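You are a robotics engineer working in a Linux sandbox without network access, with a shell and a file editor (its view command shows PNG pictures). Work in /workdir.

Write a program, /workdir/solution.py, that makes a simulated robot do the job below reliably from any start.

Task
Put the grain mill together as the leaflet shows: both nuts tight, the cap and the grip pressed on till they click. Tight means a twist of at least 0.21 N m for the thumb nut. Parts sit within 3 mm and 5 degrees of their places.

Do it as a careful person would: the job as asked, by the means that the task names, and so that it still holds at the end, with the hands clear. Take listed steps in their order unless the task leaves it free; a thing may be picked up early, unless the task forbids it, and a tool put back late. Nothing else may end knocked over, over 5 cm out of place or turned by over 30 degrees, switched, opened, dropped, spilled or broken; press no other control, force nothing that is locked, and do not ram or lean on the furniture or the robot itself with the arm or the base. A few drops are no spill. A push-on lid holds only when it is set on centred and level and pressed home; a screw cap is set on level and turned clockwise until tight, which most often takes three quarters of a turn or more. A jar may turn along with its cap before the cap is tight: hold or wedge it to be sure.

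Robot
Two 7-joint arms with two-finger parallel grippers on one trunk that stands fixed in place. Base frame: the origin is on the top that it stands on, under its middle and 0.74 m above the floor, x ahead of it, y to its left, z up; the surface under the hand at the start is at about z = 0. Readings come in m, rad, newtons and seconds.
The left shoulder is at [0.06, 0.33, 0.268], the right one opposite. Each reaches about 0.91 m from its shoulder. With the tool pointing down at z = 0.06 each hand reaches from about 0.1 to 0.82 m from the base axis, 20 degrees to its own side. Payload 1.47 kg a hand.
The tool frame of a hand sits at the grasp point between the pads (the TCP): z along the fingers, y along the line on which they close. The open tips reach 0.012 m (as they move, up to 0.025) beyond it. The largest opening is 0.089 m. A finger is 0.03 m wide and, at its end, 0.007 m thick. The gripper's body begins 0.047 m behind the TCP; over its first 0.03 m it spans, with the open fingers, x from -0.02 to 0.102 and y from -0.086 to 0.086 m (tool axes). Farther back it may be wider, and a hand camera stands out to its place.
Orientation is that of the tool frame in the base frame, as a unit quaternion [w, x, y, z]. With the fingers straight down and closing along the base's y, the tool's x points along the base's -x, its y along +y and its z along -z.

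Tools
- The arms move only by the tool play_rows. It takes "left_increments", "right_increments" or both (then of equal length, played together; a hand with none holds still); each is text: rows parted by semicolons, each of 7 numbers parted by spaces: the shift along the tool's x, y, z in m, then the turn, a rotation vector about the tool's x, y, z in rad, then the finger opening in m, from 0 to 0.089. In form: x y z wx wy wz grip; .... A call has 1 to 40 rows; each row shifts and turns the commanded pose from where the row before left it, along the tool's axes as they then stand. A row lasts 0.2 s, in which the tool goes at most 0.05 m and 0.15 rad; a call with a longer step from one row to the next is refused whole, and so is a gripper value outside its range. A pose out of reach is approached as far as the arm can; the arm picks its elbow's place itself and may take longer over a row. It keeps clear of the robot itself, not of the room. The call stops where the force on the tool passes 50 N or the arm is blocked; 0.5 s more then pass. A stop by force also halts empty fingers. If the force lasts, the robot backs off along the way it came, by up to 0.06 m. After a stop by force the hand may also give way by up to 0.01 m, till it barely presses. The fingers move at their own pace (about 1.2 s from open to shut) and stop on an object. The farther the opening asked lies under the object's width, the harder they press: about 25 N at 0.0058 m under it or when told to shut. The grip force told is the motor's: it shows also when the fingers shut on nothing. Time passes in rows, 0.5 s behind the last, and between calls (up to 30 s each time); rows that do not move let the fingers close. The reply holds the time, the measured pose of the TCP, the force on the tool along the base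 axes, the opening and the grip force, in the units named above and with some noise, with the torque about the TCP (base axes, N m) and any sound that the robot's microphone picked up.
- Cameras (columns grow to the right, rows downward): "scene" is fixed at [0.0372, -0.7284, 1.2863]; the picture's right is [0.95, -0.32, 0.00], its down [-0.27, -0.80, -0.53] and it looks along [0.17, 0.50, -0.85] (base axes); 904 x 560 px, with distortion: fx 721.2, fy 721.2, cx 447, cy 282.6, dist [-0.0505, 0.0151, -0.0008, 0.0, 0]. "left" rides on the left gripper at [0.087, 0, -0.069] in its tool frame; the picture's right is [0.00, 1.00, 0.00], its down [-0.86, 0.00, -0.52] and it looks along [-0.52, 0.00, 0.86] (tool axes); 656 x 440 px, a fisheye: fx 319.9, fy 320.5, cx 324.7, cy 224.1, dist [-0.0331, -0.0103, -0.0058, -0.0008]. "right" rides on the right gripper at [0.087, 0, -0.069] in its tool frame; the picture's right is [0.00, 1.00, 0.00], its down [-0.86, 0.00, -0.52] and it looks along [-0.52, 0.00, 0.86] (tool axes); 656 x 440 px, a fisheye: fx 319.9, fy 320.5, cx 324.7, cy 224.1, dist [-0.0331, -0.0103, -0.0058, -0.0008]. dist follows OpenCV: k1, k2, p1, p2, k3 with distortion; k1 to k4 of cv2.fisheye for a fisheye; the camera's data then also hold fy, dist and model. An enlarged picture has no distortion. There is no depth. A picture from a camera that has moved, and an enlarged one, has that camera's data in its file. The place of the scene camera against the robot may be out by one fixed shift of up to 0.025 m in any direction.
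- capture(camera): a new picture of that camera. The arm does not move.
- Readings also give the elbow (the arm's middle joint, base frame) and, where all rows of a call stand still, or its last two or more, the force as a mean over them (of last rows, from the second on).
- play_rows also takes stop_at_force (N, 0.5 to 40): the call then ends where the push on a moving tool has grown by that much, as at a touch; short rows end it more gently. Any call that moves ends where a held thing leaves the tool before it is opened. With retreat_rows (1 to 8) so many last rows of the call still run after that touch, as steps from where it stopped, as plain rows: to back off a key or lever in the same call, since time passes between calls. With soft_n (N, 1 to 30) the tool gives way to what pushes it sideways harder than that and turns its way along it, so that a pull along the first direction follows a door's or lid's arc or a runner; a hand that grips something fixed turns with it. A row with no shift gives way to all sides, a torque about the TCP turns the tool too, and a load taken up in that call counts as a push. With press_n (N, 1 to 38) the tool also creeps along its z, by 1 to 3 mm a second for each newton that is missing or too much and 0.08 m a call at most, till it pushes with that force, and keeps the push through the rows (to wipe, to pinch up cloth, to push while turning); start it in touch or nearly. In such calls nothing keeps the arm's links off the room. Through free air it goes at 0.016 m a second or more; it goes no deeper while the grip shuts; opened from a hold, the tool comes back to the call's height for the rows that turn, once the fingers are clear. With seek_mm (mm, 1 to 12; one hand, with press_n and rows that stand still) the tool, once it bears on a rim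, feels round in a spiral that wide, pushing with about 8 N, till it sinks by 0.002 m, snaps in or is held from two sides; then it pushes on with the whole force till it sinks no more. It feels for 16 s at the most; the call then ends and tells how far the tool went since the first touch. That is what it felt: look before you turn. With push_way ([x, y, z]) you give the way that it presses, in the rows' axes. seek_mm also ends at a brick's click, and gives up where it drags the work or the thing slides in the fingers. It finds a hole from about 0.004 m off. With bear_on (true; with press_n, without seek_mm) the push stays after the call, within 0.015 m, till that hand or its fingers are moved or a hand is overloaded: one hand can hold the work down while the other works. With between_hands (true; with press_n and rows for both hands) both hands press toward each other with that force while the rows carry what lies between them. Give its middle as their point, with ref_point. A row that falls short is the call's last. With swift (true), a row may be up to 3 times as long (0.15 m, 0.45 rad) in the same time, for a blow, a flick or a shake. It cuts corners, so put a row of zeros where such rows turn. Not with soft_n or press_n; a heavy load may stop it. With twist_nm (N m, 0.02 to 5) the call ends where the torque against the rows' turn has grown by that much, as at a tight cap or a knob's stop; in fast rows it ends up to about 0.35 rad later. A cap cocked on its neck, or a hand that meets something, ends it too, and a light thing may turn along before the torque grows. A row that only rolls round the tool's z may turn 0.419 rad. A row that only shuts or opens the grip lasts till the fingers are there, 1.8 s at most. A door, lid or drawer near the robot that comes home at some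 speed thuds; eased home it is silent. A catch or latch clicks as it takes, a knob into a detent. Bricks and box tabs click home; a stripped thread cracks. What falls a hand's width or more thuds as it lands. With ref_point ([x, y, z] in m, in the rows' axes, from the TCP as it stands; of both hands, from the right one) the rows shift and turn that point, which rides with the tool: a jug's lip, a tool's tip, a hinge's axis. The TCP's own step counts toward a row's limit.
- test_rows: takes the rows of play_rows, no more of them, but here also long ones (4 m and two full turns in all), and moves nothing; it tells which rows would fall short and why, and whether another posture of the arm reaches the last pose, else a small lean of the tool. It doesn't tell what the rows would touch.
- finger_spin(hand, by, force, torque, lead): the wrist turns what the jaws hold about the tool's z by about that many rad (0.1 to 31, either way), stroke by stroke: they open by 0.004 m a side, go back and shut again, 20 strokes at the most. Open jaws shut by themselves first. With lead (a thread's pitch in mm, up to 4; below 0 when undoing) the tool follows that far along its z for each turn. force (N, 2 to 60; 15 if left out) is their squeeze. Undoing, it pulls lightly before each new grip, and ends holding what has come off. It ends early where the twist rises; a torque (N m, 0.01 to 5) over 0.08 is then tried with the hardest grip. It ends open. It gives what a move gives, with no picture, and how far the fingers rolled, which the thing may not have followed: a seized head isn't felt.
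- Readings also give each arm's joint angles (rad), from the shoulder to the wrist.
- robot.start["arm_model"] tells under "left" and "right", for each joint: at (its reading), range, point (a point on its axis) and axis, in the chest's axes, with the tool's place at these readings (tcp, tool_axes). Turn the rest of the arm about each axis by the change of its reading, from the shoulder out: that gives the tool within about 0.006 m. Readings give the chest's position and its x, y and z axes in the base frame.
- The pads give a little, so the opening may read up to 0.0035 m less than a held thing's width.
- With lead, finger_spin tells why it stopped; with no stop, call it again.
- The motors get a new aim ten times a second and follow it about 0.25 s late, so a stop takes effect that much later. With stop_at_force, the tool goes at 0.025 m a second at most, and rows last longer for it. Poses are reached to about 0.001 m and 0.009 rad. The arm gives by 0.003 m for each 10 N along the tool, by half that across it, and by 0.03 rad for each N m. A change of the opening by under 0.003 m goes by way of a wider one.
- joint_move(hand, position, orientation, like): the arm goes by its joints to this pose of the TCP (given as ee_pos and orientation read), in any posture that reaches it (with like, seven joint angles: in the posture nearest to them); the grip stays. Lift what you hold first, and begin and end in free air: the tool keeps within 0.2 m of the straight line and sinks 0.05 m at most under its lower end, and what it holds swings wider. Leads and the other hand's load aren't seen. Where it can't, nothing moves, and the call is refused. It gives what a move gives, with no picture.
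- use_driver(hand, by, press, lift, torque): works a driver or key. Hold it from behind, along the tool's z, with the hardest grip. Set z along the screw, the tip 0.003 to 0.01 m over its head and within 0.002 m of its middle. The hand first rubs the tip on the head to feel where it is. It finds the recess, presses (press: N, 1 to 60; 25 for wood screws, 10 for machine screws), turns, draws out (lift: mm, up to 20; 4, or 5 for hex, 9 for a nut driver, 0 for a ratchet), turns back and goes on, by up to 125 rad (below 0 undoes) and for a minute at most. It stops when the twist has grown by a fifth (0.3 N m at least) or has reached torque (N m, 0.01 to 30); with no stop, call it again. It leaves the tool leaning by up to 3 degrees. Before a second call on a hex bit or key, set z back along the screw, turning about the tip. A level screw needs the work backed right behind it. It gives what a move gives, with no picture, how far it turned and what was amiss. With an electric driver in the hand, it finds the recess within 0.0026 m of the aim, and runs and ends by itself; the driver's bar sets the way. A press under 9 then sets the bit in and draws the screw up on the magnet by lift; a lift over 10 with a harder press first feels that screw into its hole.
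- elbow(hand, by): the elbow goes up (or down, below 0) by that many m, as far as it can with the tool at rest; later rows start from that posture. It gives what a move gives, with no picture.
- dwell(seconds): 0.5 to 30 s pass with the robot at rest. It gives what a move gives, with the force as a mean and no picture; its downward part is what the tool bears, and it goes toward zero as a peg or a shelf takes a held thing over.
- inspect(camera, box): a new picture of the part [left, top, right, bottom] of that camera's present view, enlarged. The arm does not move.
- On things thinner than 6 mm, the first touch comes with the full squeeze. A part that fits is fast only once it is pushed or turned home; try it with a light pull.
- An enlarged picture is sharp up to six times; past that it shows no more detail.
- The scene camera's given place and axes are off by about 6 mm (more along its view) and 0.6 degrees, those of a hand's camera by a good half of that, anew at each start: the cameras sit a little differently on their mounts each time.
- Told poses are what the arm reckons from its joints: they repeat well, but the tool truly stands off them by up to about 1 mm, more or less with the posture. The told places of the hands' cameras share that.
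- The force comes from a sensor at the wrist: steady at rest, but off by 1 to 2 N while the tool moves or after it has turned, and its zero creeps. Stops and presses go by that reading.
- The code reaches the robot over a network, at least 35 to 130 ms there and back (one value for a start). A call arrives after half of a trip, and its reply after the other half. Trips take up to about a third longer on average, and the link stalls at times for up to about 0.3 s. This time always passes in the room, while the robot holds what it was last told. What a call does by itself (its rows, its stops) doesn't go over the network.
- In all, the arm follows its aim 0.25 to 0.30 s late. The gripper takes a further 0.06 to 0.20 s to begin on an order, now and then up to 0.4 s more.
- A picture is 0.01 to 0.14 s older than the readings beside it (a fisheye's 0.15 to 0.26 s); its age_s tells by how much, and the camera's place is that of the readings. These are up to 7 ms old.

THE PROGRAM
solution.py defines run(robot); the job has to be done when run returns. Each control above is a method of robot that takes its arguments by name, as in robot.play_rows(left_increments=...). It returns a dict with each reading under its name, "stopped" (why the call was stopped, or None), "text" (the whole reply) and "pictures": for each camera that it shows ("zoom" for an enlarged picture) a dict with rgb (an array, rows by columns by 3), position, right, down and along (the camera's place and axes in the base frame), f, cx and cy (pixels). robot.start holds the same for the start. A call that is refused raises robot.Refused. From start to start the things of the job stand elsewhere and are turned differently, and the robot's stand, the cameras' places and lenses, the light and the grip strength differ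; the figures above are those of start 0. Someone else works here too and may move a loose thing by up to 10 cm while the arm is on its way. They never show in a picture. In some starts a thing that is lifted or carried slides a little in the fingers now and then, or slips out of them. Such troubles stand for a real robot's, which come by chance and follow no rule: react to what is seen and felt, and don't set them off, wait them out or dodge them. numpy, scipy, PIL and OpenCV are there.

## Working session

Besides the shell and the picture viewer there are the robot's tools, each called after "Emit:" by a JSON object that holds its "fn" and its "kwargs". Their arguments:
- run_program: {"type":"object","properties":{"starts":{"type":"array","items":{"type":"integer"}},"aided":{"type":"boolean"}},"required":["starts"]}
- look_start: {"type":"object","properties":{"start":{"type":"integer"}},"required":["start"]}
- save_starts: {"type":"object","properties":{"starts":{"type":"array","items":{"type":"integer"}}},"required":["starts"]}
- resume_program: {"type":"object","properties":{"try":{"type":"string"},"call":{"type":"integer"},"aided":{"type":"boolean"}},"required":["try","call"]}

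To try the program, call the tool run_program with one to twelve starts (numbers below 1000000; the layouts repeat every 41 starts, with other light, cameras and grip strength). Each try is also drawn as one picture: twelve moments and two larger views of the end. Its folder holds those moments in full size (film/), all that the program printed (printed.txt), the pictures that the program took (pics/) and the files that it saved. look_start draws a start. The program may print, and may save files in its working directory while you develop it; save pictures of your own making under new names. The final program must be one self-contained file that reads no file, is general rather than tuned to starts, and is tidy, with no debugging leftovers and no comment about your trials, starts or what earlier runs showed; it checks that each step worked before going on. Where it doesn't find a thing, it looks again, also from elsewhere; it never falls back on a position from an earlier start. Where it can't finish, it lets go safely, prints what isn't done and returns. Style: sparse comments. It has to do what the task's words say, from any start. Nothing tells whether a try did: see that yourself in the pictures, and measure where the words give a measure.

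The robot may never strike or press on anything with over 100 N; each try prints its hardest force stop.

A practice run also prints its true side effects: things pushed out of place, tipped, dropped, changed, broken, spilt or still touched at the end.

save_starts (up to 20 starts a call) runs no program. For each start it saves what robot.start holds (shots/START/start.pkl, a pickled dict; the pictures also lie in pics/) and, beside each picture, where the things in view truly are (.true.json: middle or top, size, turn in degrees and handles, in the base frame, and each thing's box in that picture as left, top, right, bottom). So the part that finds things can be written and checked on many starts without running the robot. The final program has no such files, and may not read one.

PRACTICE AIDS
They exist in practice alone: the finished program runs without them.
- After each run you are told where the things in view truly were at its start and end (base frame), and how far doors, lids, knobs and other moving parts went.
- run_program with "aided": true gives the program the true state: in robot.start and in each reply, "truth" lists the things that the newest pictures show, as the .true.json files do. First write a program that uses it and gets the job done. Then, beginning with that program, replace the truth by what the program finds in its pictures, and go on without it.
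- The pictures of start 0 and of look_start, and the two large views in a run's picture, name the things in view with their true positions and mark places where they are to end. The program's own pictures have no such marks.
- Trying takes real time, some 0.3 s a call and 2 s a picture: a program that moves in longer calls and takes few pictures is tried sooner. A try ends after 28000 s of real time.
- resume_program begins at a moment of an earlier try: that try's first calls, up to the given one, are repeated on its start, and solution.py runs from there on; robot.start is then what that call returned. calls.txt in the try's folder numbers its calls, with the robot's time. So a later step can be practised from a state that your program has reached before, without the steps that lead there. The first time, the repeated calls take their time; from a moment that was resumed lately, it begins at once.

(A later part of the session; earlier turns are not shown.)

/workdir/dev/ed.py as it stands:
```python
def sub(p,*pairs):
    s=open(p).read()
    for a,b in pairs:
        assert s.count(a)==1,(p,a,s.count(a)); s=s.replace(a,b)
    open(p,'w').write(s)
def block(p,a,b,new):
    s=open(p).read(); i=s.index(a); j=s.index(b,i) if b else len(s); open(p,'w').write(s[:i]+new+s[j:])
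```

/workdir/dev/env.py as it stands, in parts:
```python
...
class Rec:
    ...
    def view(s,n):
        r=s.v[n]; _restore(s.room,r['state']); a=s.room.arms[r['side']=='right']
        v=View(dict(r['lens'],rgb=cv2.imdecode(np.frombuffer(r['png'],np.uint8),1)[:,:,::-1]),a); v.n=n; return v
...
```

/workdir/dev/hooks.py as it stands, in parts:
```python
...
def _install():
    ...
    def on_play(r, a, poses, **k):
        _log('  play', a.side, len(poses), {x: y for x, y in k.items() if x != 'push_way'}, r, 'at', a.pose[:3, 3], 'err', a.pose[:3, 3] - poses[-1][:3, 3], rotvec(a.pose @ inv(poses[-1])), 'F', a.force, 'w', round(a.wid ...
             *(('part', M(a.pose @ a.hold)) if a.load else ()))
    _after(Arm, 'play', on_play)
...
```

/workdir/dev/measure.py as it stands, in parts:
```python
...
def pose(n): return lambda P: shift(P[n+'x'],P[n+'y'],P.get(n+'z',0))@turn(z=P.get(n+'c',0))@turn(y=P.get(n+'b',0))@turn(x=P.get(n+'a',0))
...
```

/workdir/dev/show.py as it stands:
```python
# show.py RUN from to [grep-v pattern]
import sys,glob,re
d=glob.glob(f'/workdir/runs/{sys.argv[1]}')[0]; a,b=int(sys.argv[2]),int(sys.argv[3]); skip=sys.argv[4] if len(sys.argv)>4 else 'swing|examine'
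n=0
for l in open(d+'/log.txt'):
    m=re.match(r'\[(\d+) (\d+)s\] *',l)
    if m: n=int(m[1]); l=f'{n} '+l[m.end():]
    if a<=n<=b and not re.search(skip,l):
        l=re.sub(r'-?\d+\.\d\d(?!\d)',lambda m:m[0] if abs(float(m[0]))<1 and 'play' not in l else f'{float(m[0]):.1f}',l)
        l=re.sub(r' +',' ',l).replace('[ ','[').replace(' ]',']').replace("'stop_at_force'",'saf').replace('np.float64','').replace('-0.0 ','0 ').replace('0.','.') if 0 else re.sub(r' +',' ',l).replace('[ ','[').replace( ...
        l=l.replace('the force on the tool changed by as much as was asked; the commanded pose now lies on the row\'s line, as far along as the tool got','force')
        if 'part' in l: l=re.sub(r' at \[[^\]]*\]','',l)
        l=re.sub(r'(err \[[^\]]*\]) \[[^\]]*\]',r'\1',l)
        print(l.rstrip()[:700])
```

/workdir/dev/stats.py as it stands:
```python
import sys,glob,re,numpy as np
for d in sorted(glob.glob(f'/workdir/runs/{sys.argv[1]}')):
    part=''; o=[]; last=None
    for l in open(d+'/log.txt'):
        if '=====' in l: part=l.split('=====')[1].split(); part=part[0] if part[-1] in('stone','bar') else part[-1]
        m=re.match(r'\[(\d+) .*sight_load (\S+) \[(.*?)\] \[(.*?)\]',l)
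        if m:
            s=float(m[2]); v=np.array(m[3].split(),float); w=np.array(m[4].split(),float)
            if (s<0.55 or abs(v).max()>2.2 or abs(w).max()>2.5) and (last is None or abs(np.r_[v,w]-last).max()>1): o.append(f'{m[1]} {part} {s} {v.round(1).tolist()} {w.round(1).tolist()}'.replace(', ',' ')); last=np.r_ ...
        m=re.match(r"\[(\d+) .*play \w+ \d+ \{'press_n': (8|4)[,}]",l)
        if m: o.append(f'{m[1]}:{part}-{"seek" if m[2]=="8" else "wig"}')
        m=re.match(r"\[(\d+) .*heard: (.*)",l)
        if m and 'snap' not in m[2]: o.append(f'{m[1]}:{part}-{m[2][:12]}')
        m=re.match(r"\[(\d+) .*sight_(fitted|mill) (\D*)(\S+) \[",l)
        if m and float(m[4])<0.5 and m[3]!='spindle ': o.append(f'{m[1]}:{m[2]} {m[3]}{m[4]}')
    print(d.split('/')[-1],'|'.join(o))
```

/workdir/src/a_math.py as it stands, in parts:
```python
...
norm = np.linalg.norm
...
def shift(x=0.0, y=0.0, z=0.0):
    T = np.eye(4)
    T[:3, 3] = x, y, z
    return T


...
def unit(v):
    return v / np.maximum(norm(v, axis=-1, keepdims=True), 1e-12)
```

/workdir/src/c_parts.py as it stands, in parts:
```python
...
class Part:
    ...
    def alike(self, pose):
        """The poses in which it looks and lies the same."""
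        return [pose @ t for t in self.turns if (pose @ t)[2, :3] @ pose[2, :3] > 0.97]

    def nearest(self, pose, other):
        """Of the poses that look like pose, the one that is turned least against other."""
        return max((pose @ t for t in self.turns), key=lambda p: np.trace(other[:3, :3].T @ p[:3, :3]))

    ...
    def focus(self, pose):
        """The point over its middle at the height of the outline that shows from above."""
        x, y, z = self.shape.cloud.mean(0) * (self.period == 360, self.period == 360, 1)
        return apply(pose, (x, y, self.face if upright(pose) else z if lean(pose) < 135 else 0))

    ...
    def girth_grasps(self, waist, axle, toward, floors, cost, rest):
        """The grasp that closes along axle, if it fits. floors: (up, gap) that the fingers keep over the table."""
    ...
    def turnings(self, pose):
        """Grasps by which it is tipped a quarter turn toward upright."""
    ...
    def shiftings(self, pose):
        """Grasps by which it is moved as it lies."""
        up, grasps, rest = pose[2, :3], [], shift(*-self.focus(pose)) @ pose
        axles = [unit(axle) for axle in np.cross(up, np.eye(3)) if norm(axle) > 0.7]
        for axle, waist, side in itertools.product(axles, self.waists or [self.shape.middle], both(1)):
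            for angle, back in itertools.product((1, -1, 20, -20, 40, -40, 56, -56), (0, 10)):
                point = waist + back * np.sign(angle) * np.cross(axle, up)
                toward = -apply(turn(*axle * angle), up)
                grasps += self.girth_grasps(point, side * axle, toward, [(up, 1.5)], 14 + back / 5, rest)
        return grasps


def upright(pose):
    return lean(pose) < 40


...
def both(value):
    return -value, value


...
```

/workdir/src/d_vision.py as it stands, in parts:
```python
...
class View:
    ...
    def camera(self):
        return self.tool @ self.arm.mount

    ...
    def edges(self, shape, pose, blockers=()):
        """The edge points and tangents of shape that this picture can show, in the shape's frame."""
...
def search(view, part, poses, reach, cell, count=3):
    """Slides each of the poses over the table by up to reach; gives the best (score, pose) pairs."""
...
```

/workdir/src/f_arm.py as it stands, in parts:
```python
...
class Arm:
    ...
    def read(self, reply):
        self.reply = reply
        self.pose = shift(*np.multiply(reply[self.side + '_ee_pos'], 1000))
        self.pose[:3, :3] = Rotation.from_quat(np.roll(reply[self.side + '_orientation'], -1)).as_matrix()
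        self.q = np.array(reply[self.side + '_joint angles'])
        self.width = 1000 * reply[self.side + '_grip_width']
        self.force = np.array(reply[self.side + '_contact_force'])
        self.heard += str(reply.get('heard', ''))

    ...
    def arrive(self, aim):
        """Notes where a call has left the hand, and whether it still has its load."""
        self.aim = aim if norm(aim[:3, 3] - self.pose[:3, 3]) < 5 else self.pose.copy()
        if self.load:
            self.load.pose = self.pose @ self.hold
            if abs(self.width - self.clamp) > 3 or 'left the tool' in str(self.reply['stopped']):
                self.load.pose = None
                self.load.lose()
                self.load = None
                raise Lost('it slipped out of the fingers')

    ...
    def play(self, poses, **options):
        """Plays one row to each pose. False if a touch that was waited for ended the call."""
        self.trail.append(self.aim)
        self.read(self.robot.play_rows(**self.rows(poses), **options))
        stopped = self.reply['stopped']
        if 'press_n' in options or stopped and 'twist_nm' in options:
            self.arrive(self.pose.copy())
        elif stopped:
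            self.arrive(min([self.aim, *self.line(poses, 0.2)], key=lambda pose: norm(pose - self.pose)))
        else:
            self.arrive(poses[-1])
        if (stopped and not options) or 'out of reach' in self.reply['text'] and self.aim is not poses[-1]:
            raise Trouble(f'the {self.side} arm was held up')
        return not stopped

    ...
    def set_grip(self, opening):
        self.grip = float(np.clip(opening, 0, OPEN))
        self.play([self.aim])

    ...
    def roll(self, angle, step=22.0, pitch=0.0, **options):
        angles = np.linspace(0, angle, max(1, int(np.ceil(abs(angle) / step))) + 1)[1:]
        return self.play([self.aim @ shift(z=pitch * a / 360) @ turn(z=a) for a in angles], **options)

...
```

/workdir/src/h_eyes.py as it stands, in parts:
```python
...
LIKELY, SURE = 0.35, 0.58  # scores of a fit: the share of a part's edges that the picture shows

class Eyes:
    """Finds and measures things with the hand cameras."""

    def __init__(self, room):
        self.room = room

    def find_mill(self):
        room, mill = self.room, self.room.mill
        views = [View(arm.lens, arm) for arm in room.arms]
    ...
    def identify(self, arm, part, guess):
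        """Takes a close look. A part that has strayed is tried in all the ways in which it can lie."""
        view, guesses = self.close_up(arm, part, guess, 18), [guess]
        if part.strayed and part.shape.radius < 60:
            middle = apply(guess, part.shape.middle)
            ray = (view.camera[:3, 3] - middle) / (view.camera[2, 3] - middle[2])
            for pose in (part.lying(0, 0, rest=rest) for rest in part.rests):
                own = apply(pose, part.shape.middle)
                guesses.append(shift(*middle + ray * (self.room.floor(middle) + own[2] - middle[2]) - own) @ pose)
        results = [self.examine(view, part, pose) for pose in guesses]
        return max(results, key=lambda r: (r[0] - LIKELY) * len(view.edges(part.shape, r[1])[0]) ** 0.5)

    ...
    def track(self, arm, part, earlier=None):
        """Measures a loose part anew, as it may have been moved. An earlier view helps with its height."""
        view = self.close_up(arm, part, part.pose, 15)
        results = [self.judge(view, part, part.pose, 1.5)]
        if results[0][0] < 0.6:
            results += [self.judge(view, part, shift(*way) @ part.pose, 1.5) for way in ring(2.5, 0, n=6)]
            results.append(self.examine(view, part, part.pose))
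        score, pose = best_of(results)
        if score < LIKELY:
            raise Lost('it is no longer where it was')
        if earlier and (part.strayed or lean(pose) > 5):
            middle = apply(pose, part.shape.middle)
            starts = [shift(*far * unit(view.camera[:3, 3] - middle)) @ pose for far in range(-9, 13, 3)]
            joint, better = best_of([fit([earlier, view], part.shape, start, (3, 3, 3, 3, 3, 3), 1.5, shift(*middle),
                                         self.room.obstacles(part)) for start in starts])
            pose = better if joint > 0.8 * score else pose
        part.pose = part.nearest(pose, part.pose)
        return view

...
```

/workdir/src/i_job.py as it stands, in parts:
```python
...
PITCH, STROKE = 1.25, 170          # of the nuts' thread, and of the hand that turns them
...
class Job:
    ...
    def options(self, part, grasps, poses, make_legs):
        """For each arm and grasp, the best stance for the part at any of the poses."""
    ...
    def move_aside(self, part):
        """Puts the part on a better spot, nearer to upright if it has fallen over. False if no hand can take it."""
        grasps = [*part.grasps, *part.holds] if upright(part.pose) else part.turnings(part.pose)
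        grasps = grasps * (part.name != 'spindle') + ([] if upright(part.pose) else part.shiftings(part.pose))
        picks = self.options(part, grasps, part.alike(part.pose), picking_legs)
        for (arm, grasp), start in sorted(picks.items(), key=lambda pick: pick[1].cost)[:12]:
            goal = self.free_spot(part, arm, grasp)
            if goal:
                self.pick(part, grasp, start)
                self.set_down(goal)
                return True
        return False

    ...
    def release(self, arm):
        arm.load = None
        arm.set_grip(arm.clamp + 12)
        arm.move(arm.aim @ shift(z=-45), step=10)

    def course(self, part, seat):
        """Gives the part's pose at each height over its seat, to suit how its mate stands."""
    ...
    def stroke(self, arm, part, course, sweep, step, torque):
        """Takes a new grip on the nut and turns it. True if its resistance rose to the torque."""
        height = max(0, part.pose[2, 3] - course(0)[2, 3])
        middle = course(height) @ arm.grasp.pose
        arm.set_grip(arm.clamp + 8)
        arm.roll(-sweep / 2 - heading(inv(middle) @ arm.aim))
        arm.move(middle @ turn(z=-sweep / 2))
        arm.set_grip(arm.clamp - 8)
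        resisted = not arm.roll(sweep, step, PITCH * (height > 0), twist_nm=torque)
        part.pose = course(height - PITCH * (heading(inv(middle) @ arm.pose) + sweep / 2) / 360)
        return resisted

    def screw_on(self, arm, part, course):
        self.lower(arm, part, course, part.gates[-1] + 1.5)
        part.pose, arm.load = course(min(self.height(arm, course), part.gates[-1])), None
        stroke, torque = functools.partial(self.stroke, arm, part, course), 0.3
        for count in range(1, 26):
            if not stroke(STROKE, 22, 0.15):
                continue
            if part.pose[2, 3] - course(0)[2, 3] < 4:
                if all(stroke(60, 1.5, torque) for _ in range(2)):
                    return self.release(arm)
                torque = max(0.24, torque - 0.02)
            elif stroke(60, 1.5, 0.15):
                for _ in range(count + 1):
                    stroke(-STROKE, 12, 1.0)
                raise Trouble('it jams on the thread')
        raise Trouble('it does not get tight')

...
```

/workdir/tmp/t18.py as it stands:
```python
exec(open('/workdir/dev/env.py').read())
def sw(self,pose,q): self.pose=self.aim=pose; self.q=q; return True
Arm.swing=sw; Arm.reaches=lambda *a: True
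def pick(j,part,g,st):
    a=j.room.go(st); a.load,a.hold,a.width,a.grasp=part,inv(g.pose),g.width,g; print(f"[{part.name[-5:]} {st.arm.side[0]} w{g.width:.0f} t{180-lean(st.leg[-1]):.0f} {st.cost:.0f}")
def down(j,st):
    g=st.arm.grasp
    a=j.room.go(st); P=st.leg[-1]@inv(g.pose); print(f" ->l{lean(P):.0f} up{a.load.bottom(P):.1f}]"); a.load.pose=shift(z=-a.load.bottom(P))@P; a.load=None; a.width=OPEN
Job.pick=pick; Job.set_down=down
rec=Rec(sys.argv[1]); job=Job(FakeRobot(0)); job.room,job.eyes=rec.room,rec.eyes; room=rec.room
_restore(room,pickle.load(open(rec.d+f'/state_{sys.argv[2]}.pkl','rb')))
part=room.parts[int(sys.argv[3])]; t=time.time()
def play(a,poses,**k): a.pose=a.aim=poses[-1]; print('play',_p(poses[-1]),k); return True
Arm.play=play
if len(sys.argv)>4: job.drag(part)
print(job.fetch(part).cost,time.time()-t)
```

```bash
cd /workdir && pkill -f t15.py; python - <<'E'
exec(open('dev/ed.py').read())
sub('src/c_parts.py',("axles = [unit(axle) for axle in np.cross(up, np.eye(3)) if norm(axle) > 0.7]\n        for axle, waist, side in itertools.product(axles, self.waists or [self.shape.middle], both(1)):",
"axles = [side * unit(axle) for axle in np.cross(up, np.eye(3)) if norm(axle) > 0.7 for side in both(1)]\n        for axle, waist in itertools.product(axles[:4 if up[2] > -0.7 else 1], self.waists or [self.shape.middle]):"),
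("self.girth_grasps(point, side * axle, toward","self.girth_grasps(point, axle, toward"))
sub('src/h_eyes.py',("""        part.pose = part.nearest(pose, part.pose)
        return view""","""        part.pose = part.nearest(grounded(view, part, pose), part.pose)
        return view"""),
("""        return max(results, key=lambda r: (r[0] - LIKELY) * len(view.edges(part.shape, r[1])[0]) ** 0.5)""",
"""        score, pose = max(results, key=lambda r: (r[0] - LIKELY) * len(view.edges(part.shape, r[1])[0]) ** 0.5)
        return score, grounded(view, part, pose)"""),
("""class Eyes:""",'''def grounded(view, part, pose):
    """Slides a pose that is about on the table along the line of sight till it is right on it."""
    ray, bottom = view.camera[:3, 3] - part.focus(pose), part.bottom(pose)
    return shift(*-bottom * ray / ray[2]) @ pose if bottom < 3.5 else pose


class Eyes:'''))
block('src/i_job.py',"        grasps = [*part.grasps, *part.holds] if upright","        for (arm, grasp), start in sorted(picks","""        pose, picks = part.pose, {}
        if part.name != 'spindle':
            grasps = [*part.grasps, *part.holds] if upright(pose) else part.turnings(pose)
            picks = self.options(part, grasps, part.alike(pose), picking_legs)
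        if not upright(pose) and all(stance.cost > 14 for stance in picks.values()):
            picks |= self.options(part, part.shiftings(pose), part.alike(pose), picking_legs)
""")
E
export OMP_NUM_THREADS=1; (timeout 300 python tmp/t15.py 5 > tmp/o1.txt 2>&1 &); python tmp/t18.py 016_start9 702 14; python tmp/t8.py 3; cat tmp/o1.txt; ./build.sh dev/hooks.py tmp/stress.py dev/main_job.py
```

```text
play (489.42 -81.25 275.00 h-56.3 l180.0) {}
play (489.42 -81.25 67.67 h-56.3 l180.0) {}
play (489.42 -81.25 39.67 h-56.3 l180.0) {'stop_at_force': 3}
play (464.42 -43.84 39.67 h-56.3 l180.0) {'press_n': 4, 'push_way': [-0.0, -0.0, 1.0]}
play (464.42 -43.84 84.67 h-56.3 l180.0) {}
3 drawer[l w4 t0 2]|meal drawer dear 5 18|tab 11 4.5|stone[l w58 t40 5]|nut[r w28 t40 9]|cap[r w22 t20 8]|grip[l w28 t20 5] 135 [67]
bearing bush 1 [459. 247.] [ bush l w21 t1 14 ->l90 up-0.0][ bush l w21 t45 6 ->l0 up-0.0][ bush l w22 t0 1 ok 8 5
bearing bush 2 [ 256. -357.] [ bush r w18 t45 1 ->l90 up0.0][ bush r w21 t36 12 ->l0 up-0.0][ bush r w22 t0 0 ok 8 14
bed stone 1 [511. 123.] [stone l w58 t1 14 ->l90 up-0.0][opper l w9 t26 0 ->l0 up0.0][ case l w76 t35 0 ->l0 up-0.0][stone l w58 t45 11 ->l0 up0.1][stone l w58 t0 0 ok 5 28
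bed stone 2 [250. 304.] [stone l w52 t20 19 ->l180 up0.0][stone l w58 t36 1 ->l90 up0.0][stone l w58 t36 5 ->l0 up0.4][stone l w58 t0 0 ok 5 7
spindle 1 [402. 289.] [indle l w9 t36 2 ok 0 1
Traceback (most recent call last):
  File "/workdir/tmp/t15.py", line 21, in <module>
    try: g=job.fetch(part); r=f'ok {g.cost:.0f}'
           ~~~~~~~~~^^^^^^
  File "/workdir/src/i_job.py", line 384, in fetch
    self.make_room(part)
    ~~~~~~~~~~~~~~^^^^^^
  File "/workdir/src/i_job.py", line 112, in make_room
    self.drag(part)
    ~~~~~~~~~^^^^^^
  File "/workdir/src/i_job.py", line 130, in drag
    arm.set_grip(0)
    ~~~~~~~~~~~~^^^
  File "/workdir/src/f_arm.py", line 119, in set_grip
    self.play([self.aim])
    ~~~~~~~~~^^^^^^^^^^^^
  File "/workdir/src/f_arm.py", line 91, in play
    self.read(self.robot.play_rows(**self.rows(poses), **options))
              ^^^^^^^^^^^^^^^^^^^^
AttributeError: 'FakeRobot' object has no attribute 'play_rows'
2132 solution.py
Traceback (most recent call last):
  File "/workdir/tmp/t18.py", line 16, in <module>
    print(job.fetch(part).cost,time.time()-t)
          ~~~~~~~~~^^^^^^
  File "/workdir/src/i_job.py", line 384, in fetch
    self.make_room(part)
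    ~~~~~~~~~~~~~~^^^^^^
  File "/workdir/src/i_job.py", line 112, in make_room
    self.drag(part)
    ~~~~~~~~~^^^^^^
  File "/workdir/src/i_job.py", line 135, in drag
    raise Lost('it lies where no hand can take it')
Lost: it lies where no hand can take it
```

```bash
cd /workdir && n=$(grep -n '===== thumb nut' runs/016_start1/log.txt | head -1 | sed 's/.*\[\([0-9]*\) .*/\1/'); python dev/show.py 016_start1 $((n+8)) $((n+32)) 'examine|swing|judge' | cut -c1-200; echo ...;  python dev/show.py 016_start1 $((n+62)) $((n+95)) 'examine|swing|judge|play \w+ \d+ \{\}' | cut -c1-250; python dev/stats.py '016*' | cut -c1-400
```

```text
461 play right 13 {} True err [0.3 0.6 -1.1] F [0.2 -0.7 -0.2] w 26.8 part [117.6 140.9 259.1] [-0.1 -0.1 -45.1]
465 sight_load 0.81 [0.34 0.04 0.02] [0.02 -0.04 0.] w 26.8
466 play right 2 {} True err [0.1 0.0 0.2] F [-0.5 -0.6 0.] w 26.8 part [-72.0 0.2 216.2] [0.1 0.0 0.1]
467 sight_mill 0.51 [-0.21 -0.48 -0.63] [0.03 0.01 -0.08]
468 sight_load 0.82 [0.38 0.03 -0.04] [0.05 0.08 -0.] w 26.8
469 . play_rows {saf: 5} stopped in row 17 (right hand): force
469 play right 26 {saf: 5} False err [0.5 0.4 11.9] F [0.1 0.2 0.7] w 26.8 part [-72.4 0.5 180.6] [-0.1 0.1 0.1]
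470 play right 1 {} True at [257.9 107.3 206.3] err [0.5 0.4 -0.0] F [0. -0.2 0.4] w 35.2
471 play right 4 {} True at [257.5 106.8 206.3] err [0.1 -0.1 -0.0] F [-0.7 0.6 -0.2] w 35.2
472 play right 1 {} True at [257.6 106.8 206.3] err [0.2 -0.5 0.5] F [-0.9 0.7 -0.5] w 35.2
473 play right 1 {} True at [258. 107.1 206.1] err [0.6 -0.2 0.2] F [0.5 -1.7 -0.2] w 27.5
474 play right 8 {'twist_nm': 0.1} True at [258.1 107. 205.7] err [0.7 -0.3 0.4] F [1.7 -1.2 0.6] w 27.5
475 play right 1 {} True at [258.1 107. 205.7] err [0.7 -0.3 0.4] F [1. -0.8 0.5] w 34.3
476 play right 8 {} True at [257.7 107.3 205.5] err [0.3 0.0 0.2] F [0.4 -0.2 -0.1] w 34.3
477 play right 1 {} True at [257.8 107.4 205.4] err [0.4 0.1 0.1] F [0.4 -0.1 0.2] w 34.3
478 play right 1 {} True at [257.8 107. 205.4] err [0.4 -0.3 0.1] F [0.2 -1.5 0.3] w 27.9
479 play right 8 {'twist_nm': 0.1} True at [258.6 107.2 204.9] err [1.2 -0.1 0.2] F [2.9 -1.9 0.7] w 27.9
480 play right 1 {} True at [257.4 107.7 204.7] err [-0.0 0.4 0.0] F [0.9 -0.6 0.2] w 34.8
481 play right 8 {} True at [257.7 107.8 204.7] err [0.3 0.5 0.0] F [0. -0.1 0.] w 34.8
482 play right 1 {} True at [257.6 107.9 204.7] err [0.2 0.6 0.0] F [-0.4 -0.4 -0.1] w 34.8
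483 play right 1 {} True at [257.5 107.2 204.5] err [0.1 -0.1 -0.2] F [-0.1 -0.4 0.3] w 27.5
484 play right 8 {'twist_nm': 0.1} True at [258.2 107.1 204.1] err [0.8 -0.2 0.0] F [3.3 -2. 0.5] w 27.5
485 play right 1 {} True at [257.6 107.6 204.3] err [0.2 0.3 0.2] F [0.9 -0.9 0.7] w 34.3
...
519 play right 8 {'twist_nm': 0.1} True at [258.4 107.1 198.2] err [1.0 -0.2 -1.8] F [2.8 -2.5 0.4] w 27.5
524 play right 8 {'twist_nm': 0.1} True at [258.1 107.2 197.6] err [0.7 -0.1 -1.8] F [2.8 -2.2 1.] w 27.9
529 play right 8 {'twist_nm': 0.1} True at [258.7 107.1 197.] err [1.3 -0.2 -1.8] F [2.3 -2.5 3.1] w 27.3
534 . play_rows {'twist_nm': 0.1} stopped in row 8 (right hand): the torque grew by the amount asked; the commanded pose is now the measured one
534 play right 8 {'twist_nm': 0.1} False at [258.4 107.1 197.1] err [1.0 -0.2 -1.1] F [0.5 -1.2 1.6] w 27.3
539 . play_rows {'twist_nm': 0.3} stopped in row 3 (right hand): the torque grew by the amount asked; the commanded pose is now the measured one
539 play right 40 {'twist_nm': 0.3} False at [257.7 107.5 198.2] err [0.3 0.2 0.1] F [-0.5 -0.5 0.1] w 27.3
544 play right 40 {'twist_nm': 0.3} True at [258.2 107.4 197.8] err [0.8 0.1 -0.3] F [3.3 -1.4 1.2] w 27.3
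016_start1 707:crank-seek
016_start2 83 drawer 0.51 [-0.7 -0.1 -0.0] [0.0 4.0 -0.0]|330:pillar-seek|337:fitted pillar 0.48|401 nut 0.78 [2.2 0.0 0.9] [-0.0 -1.1 -0.0]|402:nut-seek|692:crank-seek|713 cap 0.73 [-1.5 -0.0 0.8] [0.0 4.3 -0.0]|743 grip 0.33 [0.0 0.0 0.0] [0.0 0.0 0.0]|748 grip 0.35 [-0.8 -0.1 -0.3] [0.0 3.5 -0.0]|749:grip-seek
016_start3 
016_start4 112 drawer 0.7 [0.2 0.1 1.4] [0.3 -3.1 -0.1]|242:runner-thud|289 worm 0.63 [1.6 -0.1 2.0] [-0.0 -3.1 0.1]|684 cap 0.76 [-0.1 0.2 -0.1] [-0.0 -3.2 0.1]|706 cap 0.75 [-2.2 0.0 0.4] [-0.0 3.1 0.0]|709:cap-seek
016_start6 128:mill 0.00
016_start9 90 drawer 0.73 [-1.1 0.0 2.8] [0.0 -0.2 -0.1]|92 drawer 0.71 [-0.6 0.1 6.5] [0.1 -2.7 -0.0]|346 pillar 0.77 [-0.2 -0.2 2.6] [0.0 0.2 -0.1]|348:mill 0.46|684:cap-thud | stopp
```

```bash
cd /workdir && for s in 1 2 4 9; do grep -E "twist_nm|===== thumb" runs/016_start$s/log.txt | python -c "
import sys,re
o=[];row=''
for l in sys.stdin:
    if '=====' in l: o.append('\n N'); continue
    t=re.search(r'twist_nm\': ([\d.]+)',l)[1][:4]
    if '. play_rows' in l: row=re.search(r'row (\d+)',l)[1]+('H' if 'heard' in l else ''); continue
    z=re.search(r'at \[ *\S+ +\S+ +(\S+?) *\]',l)[1]
    o.append('.' if t=='0.15' and 'True' in l else f' {t}:{row if \"False\" in l else \"full\"}@{z}')
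print(''.join(o))
"; done; grep -n -i "torque" runs/015*/log.txt | head -3 | cut -c1-200; ls runs/015*; sed -n 1,60p runs/015*/printed.txt | cut -c1-160
```

```text
 N............ 0.15:8@197.1 0.3:3@198.2 0.3:full@197.8 0.15:2@198.1 0.27:3@197.9 0.27:3@197.9
 N............ 0.15:8@196.4 0.3:20@197.9 0.3:21@198.1

 N............ 0.15:8@196.8 0.3:19@198.5 0.3:full@198.2 0.15:2@198.8 0.27:17@198.5 0.27:full@198. 0.15:3@198.3 0.25:19@198.4 0.25:full@198.2 0.15:3@198.6 0.24:3@198.2 0.24:full@198.2 0.15:2@198.2 0.24:17@198.6 0.24:19@198.4
 N............ 0.15:8@196.8 0.3:30@198.6 0.3:full@198.5 0.15:2@198.5 0.27:11@198.5 0.27:32@198.2

 N........... 0.15:6@196.4 0.3:full@198.4 0.15:8@198.3 0.27:6@198.4 0.27:6@198.
 N............ 0.15:8@197.2 0.3:7@198.9 0.3:4@198.8

 N............ 0.15:8@196.2 0.3:18@198. 0.3:18@197.9
 N............ 0.15:8@197.4 0.3:19@198.3 0.3:20@198.6
calls.txt
film
film.png
printed.txt
solution.py
[ 0.45 -0.   -1.12] 963.7 [0.3578, -0.1874, 0.2072] 0.0281 22.1 [-0.5, 0.6, 0.1] 0.01 stopped in row 19 (right hand)
[ 0.59 -0.14 -1.85] 966.7 [0.3581, -0.1877, 0.207] 0.0272 21.2 [2.3, 3.3, -0.2] -0.02 
[-0.18  0.56  1.92] 970.2 [0.3578, -0.187, 0.206] 0.0272 21.5 [-1.8, 3.6, 0.3] 0.04 
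[ 0.56 -0.1  -1.59] 975.2 [0.358, -0.1879, 0.2062] 0.0276 20.9 [-0.3, 0.1, 0.1] 0.02 
[-0.22  0.6   2.18] 977.9 [0.3573, -0.1883, 0.205] 0.0272 20.1 [-0.9, 0.7, 0.5] 0.02 
[-0.23  0.61  2.19] 985.4 [0.3579, -0.1869, 0.204] 0.0272 20.6 [-1.6, 2.8, 0.9] 0.02 
[-0.19  0.58  2.2 ] 1035.1 [0.3583, -0.1868, 0.1979] 0.0276 20.8 [-1.4, 3.3, -0.2] 0.0 
[ 0.36  0.08 -0.47] 1041.7 [0.3573, -0.1879, 0.1975] 0.0272 20.6 [-0.2, 0.2, -0.1] -0.04 stopped in row 5 (right hand):
[ 0.41  0.03 -0.75] 1044.0 [0.3575, -0.188, 0.1976] 0.0276 21.5 [0.5, 0.4, 0.1] 0.06 
[ 0.3   0.13 -0.19] 1052.7 [0.3571, -0.1879, 0.1973] 0.0276 22.4 [-0.9, 0.0, -0.1] 0.04 
[ 0.36  0.08 -0.47] 1055.0 [0.3573, -0.1879, 0.1974] 0.0276 21.4 [0.9, -0.9, -0.1] 0.05 
[0.25 0.18 0.08] 1064.5 [0.3573, -0.1876, 0.1971] 0.0272 22.3 [-0.2, 0.2, -0.4] 0.29 
[ 0.3   0.13 -0.19] 1067.1 [0.3572, -0.1878, 0.1979] 0.0281 22.3 [-1.4, 1.7, -0.4] 0.08 
[0.19 0.24 0.37] 1075.4 [0.3569, -0.1874, 0.1975] 0.0276 21.4 [-1.2, 1.6, 0.3] 0.04 
[0.25 0.19 0.09] 1077.9 [0.3563, -0.1878, 0.1975] 0.0272 21.5 [-2.2, 1.3, 1.0] 0.06 
[0.14 0.29 0.64] 1085.4 [0.3573, -0.1874, 0.1974] 0.0276 21.4 [-0.7, 4.6, 0.4] 0.21 
76
right_gripper_force: 21.4
right_joint angles: [0.138, -0.464, 0.286, 2.557, 0.148, 1.04, 0.641]
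right_elbow: [-0.027, -0.327, 0.5529]
right joints allow a turn about the tool's z of: [2.967, -4.887]
chest position: [0.0, 0.0, 0.2678]
chest axes: [[1.0, 0.0, 0.0], [0.0, 1.0, 0.0], [0.0, 0.0, 1.0]]grep: runs/015*/log.txt: No such file or directory
```

```bash
cd /workdir && python dev/show.py 016_start1 486 536 'examine|swing|judge' | cut -c1-130 | grep -E 'play right 8'; grep -h -o 'gripper_force[^,]*' runs/016_start1/log.txt | head -1; python dev/show.py 016_start1 519 524 | cut -c1-130
```

```text
486 play right 8 {} True at [257.9 107. 203.8] err [0.5 -0.3 -0.3] F [0. 0.9 -0.2] w 34.3
489 play right 8 {'twist_nm': 0.1} True at [257.9 107. 203.3] err [0.5 -0.3 -0.2] F [1.2 -0.5 0.8] w 27.3
491 play right 8 {} True at [257.4 107.6 203.4] err [-0.0 0.3 -0.1] F [-0.5 0.1 -0.2] w 34.3
494 play right 8 {'twist_nm': 0.1} True at [258.4 107.2 202.8] err [1.0 -0.1 -0.1] F [2.2 -1.7 1.5] w 27.9
496 play right 8 {} True at [257.8 107.3 202.3] err [0.4 0.0 -0.6] F [-0.2 0.2 0.5] w 34.8
499 play right 8 {'twist_nm': 0.1} True at [257.9 107. 201.7] err [0.5 -0.3 -0.6] F [2.1 -1.8 1.] w 27.3
501 play right 8 {} True at [257.4 107.3 201.6] err [-0.0 0.0 -0.7] F [-0.7 0.6 0.] w 35.2
504 play right 8 {'twist_nm': 0.1} True at [258.1 106.9 200.9] err [0.7 -0.4 -0.8] F [2.7 -3.2 0.8] w 27.5
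506 play right 8 {} True at [257.6 107.6 201.] err [0.2 0.3 -0.7] F [-0.1 -0.6 0.7] w 34.3
509 play right 8 {'twist_nm': 0.1} True at [258.6 107.1 200.4] err [1.2 -0.2 -0.7] F [1.5 -2.7 3.] w 27.9
511 play right 8 {} True at [257.4 107.2 199.7] err [-0.0 -0.1 -1.4] F [0. 0.1 -0.1] w 34.8
514 play right 8 {'twist_nm': 0.1} True at [258.2 107.1 199.1] err [0.8 -0.2 -1.4] F [2.3 -2.5 0.8] w 27.3
516 play right 8 {} True at [257.8 107.4 198.9] err [0.4 0.1 -1.6] F [0.1 -0.3 -0.6] w 35.2
519 play right 8 {'twist_nm': 0.1} True at [258.4 107.1 198.2] err [1.0 -0.2 -1.8] F [2.8 -2.5 0.4] w 27.5
521 play right 8 {} True at [257.8 107.6 198.2] err [0.4 0.3 -1.8] F [-0.7 0.2 0.3] w 34.3
524 play right 8 {'twist_nm': 0.1} True at [258.1 107.2 197.6] err [0.7 -0.1 -1.8] F [2.8 -2.2 1.] w 27.9
526 play right 8 {} True at [257.4 107.3 197.5] err [-0.0 0.0 -1.9] F [0. -0.2 0.1] w 34.8
529 play right 8 {'twist_nm': 0.1} True at [258.7 107.1 197.] err [1.3 -0.2 -1.8] F [2.3 -2.5 3.1] w 27.3
531 play right 8 {} True at [257.8 106.9 196.5] err [0.4 -0.4 -2.3] F [0.4 -0.3 -0.2] w 35.2
534 play right 8 {'twist_nm': 0.1} False at [258.4 107.1 197.1] err [1.0 -0.2 -1.1] F [0.5 -1.2 1.6] w 27.3
519 play right 8 {'twist_nm': 0.1} True at [258.4 107.1 198.2] err [1.0 -0.2 -1.8] F [2.8 -2.5 0.4] w 27.5
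520 play right 1 {} True at [257.7 107.5 198.] err [0.3 0.2 -1.9] F [-0.3 -0.5 0.6] w 34.3
521 play right 8 {} True at [257.8 107.6 198.2] err [0.4 0.3 -1.8] F [-0.7 0.2 0.3] w 34.3
522 play right 1 {} True at [257.7 107.5 198.1] err [0.3 0.2 -1.8] F [-0.6 0. 0.] w 34.3
523 play right 1 {} True at [257.7 107.1 198.2] err [0.3 -0.2 -1.7] F [-0.9 -2.3 0.4] w 27.9
524 play right 8 {'twist_nm': 0.1} True at [258.1 107.2 197.6] err [0.7 -0.1 -1.8] F [2.8 -2.2 1.] w 27.9
```

```bash
cd /workdir && python - <<'E'
exec(open('dev/ed.py').read())
sub('src/f_arm.py',("""        self.aim = aim if norm(aim[:3, 3] - self.pose[:3, 3]) < 5 else self.pose.copy()
""","""        miss, give = self.pose[:3, 3] - aim[:3, 3], 0.8 + 0.3 * norm(self.force)
        self.aim = shift(*miss - miss.clip(-give, give)) @ aim if norm(miss) < 5 else self.pose.copy()
"""),
("""        if (stopped and not options) or 'out of reach' in self.reply['text'] and self.aim is not poses[-1]:""",
"""        short = 'out of reach' in self.reply['text'] and norm(self.pose - poses[-1]) > 5
        if short or (stopped and not options):"""),
("""        self.heard += str(""","""        self.torque = reply[self.side + '_ft_torque'][2]
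        self.heard += str("""))
sub('src/i_job.py',("""        middle = course(height) @ arm.grasp.pose
""","""        middle = course(height + 1.5) @ arm.grasp.pose
"""),
("""        arm.set_grip(arm.clamp - 8)
        resisted = not arm.roll(sweep, step, PITCH * (height > 0), twist_nm=torque)
""","""        idle = arm.torque
        arm.set_grip(arm.clamp - 8)
        resisted = not arm.roll(sweep, step, PITCH * (height > 0), twist_nm=max(0.15, torque + idle - arm.torque))
"""),
("""        stroke, torque = functools.partial(self.stroke, arm, part, course), 0.3
        for count in range(1, 26):""","""        stroke, torque, tight = functools.partial(self.stroke, arm, part, course), 0.3, 0
        for count in range(1, 31):"""),
("""                if all(stroke(60, 1.5, torque) for _ in range(2)):
                    return self.release(arm)
                torque = max(0.24, torque - 0.02)""","""                tight += sum(stroke(60, 1.5, torque) for _ in range(2))
                if tight >= 2:
                    return self.release(arm)
                torque = max(0.225, torque - 0.02)"""))
sub('dev/hooks.py',("'w', round(a.width, 1),\n","'w', round(a.width, 1), *(('T', a.torque, a.reply[a.side + '_gripper_force']) if 'twist_nm' in k else ()),\n"))
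sub('tmp/t18.py',("; t=time.time()","; t=time.time(); part.pose=shift(z=-part.bottom(part.pose))@part.pose if part.bottom(part.pose)<3.5 else part.pose"))
E
python tmp/t18.py 016_start9 702 14; ./build.sh dev/hooks.py tmp/stress.py dev/main_job.py
```

```text
[e cap r w21 t45 2
 ->l0 up5.0]
[e cap r w22 t0 1
0.9817234889956514 3.6686298847198486
2137 solution.py
```

Emit:
{"fn": "run_program", "kwargs": {"starts": [0,5,7,8,10,14], "aided": true}}

```text
start 0: the program ran to its end; ended at 2011 s after 1079 calls; force stops 0; side effects: none; picture: runs/019_start0/film.png
truly, at the start (base frame, m): meal drawer middle [0.659, 0.154, 0.019], turned 140.0 degrees; bearing bush middle [0.362, 0.209, 0.012], turned 72.0 degrees; bed stone middle [0.269, 0.247, 0.009], turned -148.0 degrees; spindle middle [0.405, -0.146, 0.09], turned -96.0 degrees; runner stone middle [0.475, 0.138, 0.01], turned 87.0 degrees; feed worm middle [0.475, 0.007, 0.011], turned -63.0 degrees; stone case middle [0.279, 0.468, 0.027], turned -35.0 degrees; grain hopper middle [0.547, 0.46, 0.023], turned 159.0 degrees; bridge bar middle [0.455, -0.237, 0.026], turned -96.0 degrees; pillar middle [0.396, -0.23, 0.053], turned -96.0 degrees; pillar middle [0.388, -0.305, 0.053], turned -96.0 degrees; crank middle [0.203, -0.235, 0.015], turned -20.0 degrees; thumb nut middle [0.077, -0.045, 0.008], turned -91.0 degrees; thumb nut middle [0.103, -0.24, 0.008], turned 94.0 degrees; spindle cap middle [0.388, -0.424, 0.008], turned 113.0 degrees; crank grip middle [0.531, -0.23, 0.025], turned 146.0 degrees
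truly, at the end (base frame, m): meal drawer middle [0.342, 0.036, 0.027], turned -90.0 degrees; bed stone middle [0.269, 0.254, 0.009], turned -152.0 degrees; spindle middle [0.413, -0.211, 0.015], turned 175.0 degrees; runner stone middle [0.503, 0.138, 0.01], turned 96.0 degrees; feed worm middle [0.132, 0.144, 0.011], turned -101.0 degrees; stone case middle [0.34, 0.454, 0.027], turned -20.0 degrees; grain hopper middle [0.522, 0.41, 0.023], turned 169.0 degrees; bridge bar middle [0.27, -0.451, 0.006], turned 140.0 degrees; pillar middle [0.335, -0.197, 0.017], turned -84.0 degrees; pillar middle [0.334, -0.315, 0.017], turned -79.0 degrees; crank middle [0.256, -0.149, 0.015], turned -48.0 degrees; thumb nut middle [0.409, 0.283, 0.008], turned -91.0 degrees; thumb nut middle [0.481, -0.451, 0.008], turned 42.0 degrees; spindle cap middle [0.375, -0.415, 0.008], turned 99.0 degrees; crank grip middle [0.165, 0.004, 0.025], turned 113.0 degrees
GAVEUP bearing bush it is no longer where it was
GAVEUP spindle it has been turned
GAVEUP pillar it slipped out of the fingers
GAVEUP pillar it lies where no hand can take it
END 1

start 5: the program ran to its end; ended at 2120 s after 1185 calls; force stops 0; side effects: mill runner was dropped, not set down; mill case was dropped, not set down; mill drawer was dropped, not set down; mill spindle was dropped, not set down; mill bed was dropped, not set down; picture: runs/019_start5/film.png
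truly, at the start (base frame, m): meal drawer middle [0.616, 0.079, 0.019], turned 95.0 degrees; bearing bush middle [0.484, 0.111, 0.012], turned -7.0 degrees; bed stone middle [0.33, 0.133, 0.009], turned 94.0 degrees; spindle middle [0.413, -0.295, 0.09], turned -80.0 degrees; runner stone middle [0.136, 0.207, 0.01], turned -84.0 degrees; feed worm middle [0.489, -0.168, 0.011], turned -36.0 degrees; stone case middle [0.371, 0.286, 0.027], turned -97.0 degrees; grain hopper middle [0.534, 0.244, 0.023], turned 72.0 degrees; bridge bar middle [0.487, -0.368, 0.026], turned -80.0 degrees; pillar middle [0.427, -0.379, 0.053], turned -80.0 degrees; pillar middle [0.441, -0.452, 0.053], turned -80.0 degrees; crank middle [0.474, -0.046, 0.015], turned 178.0 degrees; thumb nut middle [0.216, -0.064, 0.008], turned -100.0 degrees; thumb nut middle [0.194, -0.515, 0.008], turned -112.0 degrees; spindle cap middle [0.304, -0.209, 0.008], turned 72.0 degrees; crank grip middle [0.176, -0.229, 0.025], turned 63.0 degrees
truly, at the end (base frame, m): meal drawer middle [0.342, -0.065, 0.027], turned -90.0 degrees; bearing bush middle [0.358, -0.065, 0.062], turned -9.0 degrees; bed stone middle [0.358, -0.066, 0.071], turned 90.0 degrees; spindle middle [0.358, -0.065, 0.13], turned -90.0 degrees; runner stone middle [0.179, 0.154, 0.029], turned -70.0 degrees; feed worm middle [0.165, 0.075, 0.011], turned -29.0 degrees; stone case middle [0.369, 0.285, 0.027], turned -94.0 degrees; grain hopper middle [0.471, 0.183, 0.023], turned 71.0 degrees; bridge bar middle [0.484, -0.367, 0.026], turned -79.0 degrees; pillar middle [0.27, -0.555, 0.045], turned -110.0 degrees; pillar middle [0.165, -0.03, 0.045], turned 17.0 degrees; crank middle [0.269, 0.102, 0.01], turned -97.0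 degrees; thumb nut middle [0.515, 0.387, 0.008], turned -62.0 degrees; thumb nut middle [0.13, -0.556, 0.008], turned 32.0 degrees; spindle cap middle [0.303, -0.211, 0.008], turned 70.0 degrees; crank grip middle [0.127, -0.104, 0.025], turned 36.0 degrees
NOTFOUND runner stone
GAVEUP crank the fingers did not close on it
END 4

start 7: the program ran to its end; ended at 2046 s after 1145 calls; force stops 0; side effects: mill nut0 was dropped, not set down; mill drawer was dropped, not set down; mill bed was dropped, not set down; mill nut1 was dropped, not set down; mill spindle was dropped, not set down; picture: runs/019_start7/film.png
truly, at the start (base frame, m): meal drawer middle [0.564, 0.199, 0.019], turned 135.0 degrees; bearing bush middle [0.449, 0.2, 0.012], turned 22.0 degrees; bed stone middle [0.122, 0.103, 0.009], turned -51.0 degrees; spindle middle [0.392, -0.131, 0.09], turned -84.0 degrees; runner stone middle [0.233, 0.239, 0.01], turned -116.0 degrees; feed worm middle [0.465, -0.002, 0.011], turned -175.0 degrees; stone case middle [0.333, 0.451, 0.027], turned -96.0 degrees; grain hopper middle [0.546, 0.46, 0.023], turned -77.0 degrees; bridge bar middle [0.46, -0.21, 0.026], turned -84.0 degrees; pillar middle [0.401, -0.216, 0.053], turned -84.0 degrees; pillar middle [0.408, -0.29, 0.053], turned -84.0 degrees; crank middle [0.373, -0.37, 0.019], turned -86.0 degrees; thumb nut middle [0.437, 0.057, 0.008], turned 31.0 degrees; thumb nut middle [0.105, -0.212, 0.008], turned -75.0 degrees; spindle cap middle [0.188, -0.066, 0.008], turned -83.0 degrees; crank grip middle [0.337, -0.036, 0.025], turned 95.0 degrees
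truly, at the end (base frame, m): meal drawer middle [0.292, 0.086, 0.027], turned -90.0 degrees; bed stone middle [0.309, 0.085, 0.071], turned -90.0 degrees; spindle middle [0.308, 0.085, 0.13], turned -1.0 degrees; runner stone middle [0.308, 0.085, 0.091], turned 179.0 degrees; feed worm middle [0.308, 0.085, 0.112], turned 179.0 degrees; stone case middle [0.359, 0.452, 0.027], turned -96.0 degrees; grain hopper middle [0.484, 0.505, 0.023], turned -79.0 degrees; bridge bar middle [0.461, -0.21, 0.026], turned -85.0 degrees; pillar middle [0.516, 0.295, 0.045], turned -6.0 degrees; pillar middle [0.13, 0.085, 0.045], turned -130.0 degrees; crank middle [0.381, -0.302, 0.022], turned -91.0 degrees; thumb nut middle [0.499, -0.107, 0.008], turned -172.0 degrees; thumb nut middle [0.479, 0.191, 0.008], turned 156.0 degrees; spindle cap middle [0.165, -0.125, 0.008], turned 111.0 degrees; crank grip middle [0.127, -0.019, 0.025], turned -141.0 degrees
GAVEUP stone case the hand cannot get there
END 6

start 8: the program ran to its end; ended at 2807 s after 1639 calls; force stops 0; side effects: none; picture: runs/019_start8/film.png
truly, at the start (base frame, m): meal drawer middle [0.678, 0.258, 0.019], turned 123.0 degrees; bearing bush middle [0.218, 0.038, 0.012], turned 28.0 degrees; bed stone middle [0.081, 0.151, 0.009], turned -101.0 degrees; spindle middle [0.408, -0.17, 0.09], turned -90.0 degrees; runner stone middle [0.176, 0.461, 0.01], turned -76.0 degrees; feed worm middle [0.12, -0.019, 0.011], turned -92.0 degrees; stone case middle [0.426, 0.361, 0.027], turned -62.0 degrees; grain hopper middle [0.544, 0.105, 0.023], turned -5.0 degrees; bridge bar middle [0.468, -0.255, 0.026], turned -90.0 degrees; pillar middle [0.408, -0.255, 0.053],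 turned -90.0 degrees; pillar middle [0.408, -0.33, 0.053], turned -90.0 degrees; crank middle [0.443, -0.458, 0.015], turned -14.0 degrees; thumb nut middle [0.297, 0.208, 0.008], turned 169.0 degrees; thumb nut middle [0.34, -0.096, 0.008], turned 149.0 degrees; spindle cap middle [0.212, -0.165, 0.008], turned 82.0 degrees; crank grip middle [0.282, -0.301, 0.025], turned -42.0 degrees
truly, at the end (base frame, m): 
GAVEUP spindle it slipped out of the fingers
GAVEUP pillar no free way to it
END 3

start 10: the program ran to its end; ended at 2415 s after 1283 calls; force stops 0; side effects: none; picture: runs/019_start10/film.png
truly, at the start (base frame, m): meal drawer middle [0.45, -0.006, 0.019], turned -86.0 degrees; bearing bush middle [0.601, -0.033, 0.012], turned 84.0 degrees; bed stone middle [0.159, 0.076, 0.009], turned -137.0 degrees; spindle middle [0.348, -0.337, 0.09], turned -89.0 degrees; runner stone middle [0.481, 0.282, 0.01], turned 1.0 degrees; feed worm middle [0.423, -0.21, 0.011], turned -92.0 degrees; stone case middle [0.326, 0.16, 0.027], turned -90.0 degrees; grain hopper middle [0.534, 0.133, 0.023], turned -174.0 degrees; bridge bar middle [0.409, -0.421, 0.026], turned -89.0 degrees; pillar middle [0.349, -0.422, 0.053], turned -89.0 degrees; pillar middle [0.351, -0.497, 0.053], turned -89.0 degrees; crank middle [0.185, -0.485, 0.015], turned 118.0 degrees; thumb nut middle [0.059, -0.499, 0.008], turned 52.0 degrees; thumb nut middle [0.476, -0.175, 0.008], turned 46.0 degrees; spindle cap middle [0.373, -0.27, 0.008], turned -101.0 degrees; crank grip middle [0.184, -0.336, 0.025], turned -98.0 degrees
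truly, at the end (base frame, m): meal drawer middle [0.292, -0.116, 0.027], turned -90.0 degrees; bed stone middle [0.308, -0.115, 0.071], turned 90.0 degrees; spindle middle [0.307, -0.115, 0.13], turned -88.0 degrees; runner stone middle [0.307, -0.116, 0.091], turned -178.0 degrees; stone case middle [0.295, -0.117, 0.121], turned -83.0 degrees; grain hopper middle [0.534, 0.1, 0.023], turned -178.0 degrees; bridge bar middle [0.403, -0.421, 0.026], turned -89.0 degrees; pillar middle [0.13, 0.075, 0.045], turned -93.0 degrees; pillar middle [0.2, 0.144, 0.045], turned -118.0 degrees; crank middle [0.454, 0.327, 0.015], turned 80.0 degrees; thumb nut middle [0.165, -0.59, 0.008], turned 44.0 degrees; thumb nut middle [0.497, -0.418, 0.008], turned -7.0 degrees; spindle cap middle [0.363, 0.172, 0.008], turned 0.0 degrees; crank grip middle [0.222, -0.289, 0.013], turned -50.0 degrees; peg board middle [0.349, -0.422, 0.017], turned -89.0 degrees
NOTFOUND stone case
GAVEUP crank grip it lies where no hand can take it
END 6

start 14: the program ran to its end; ended at 2090 s after 1060 calls; force stops 0; side effects: mill bed was dropped, not set down; mill nut1 was dropped, not set down; mill drawer was dropped, not set down; mill case was dropped, not set down; mill bridge was dropped, not set down; pressed on wallx- with the arm or base; picture: runs/019_start14/film.png
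truly, at the start (base frame, m): meal drawer middle [0.598, 0.127, 0.019], turned 44.0 degrees; bearing bush middle [0.322, 0.273, 0.012], turned 69.0 degrees; bed stone middle [0.183, 0.204, 0.009], turned -16.0 degrees; spindle middle [0.388, -0.251, 0.09], turned -95.0 degrees; runner stone middle [0.421, 0.137, 0.01], turned 74.0 degrees; feed worm middle [0.234, 0.069, 0.011], turned 92.0 degrees; stone case middle [0.31, 0.389, 0.027], turned -20.0 degrees; grain hopper middle [0.598, 0.313, 0.023], turned -91.0 degrees; bridge bar middle [0.441, -0.341, 0.026], turned -95.0 degrees; pillar middle [0.382, -0.336, 0.053], turned -95.0 degrees; pillar middle [0.376, -0.411, 0.053], turned -95.0 degrees; crank middle [0.234, -0.444, 0.015], turned -98.0 degrees; thumb nut middle [0.325, 0.113, 0.008], turned 33.0 degrees; thumb nut middle [0.194, -0.064, 0.008], turned 18.0 degrees; spindle cap middle [0.177, -0.207, 0.008], turned 12.0 degrees; crank grip middle [0.526, -0.259, 0.025], turned 28.0 degrees
truly, at the end (base frame, m): 
GAVEUP bearing bush the left arm was held up
GAVEUP spindle no free way to it
GAVEUP crank it lies where no hand can take it
END 1
```

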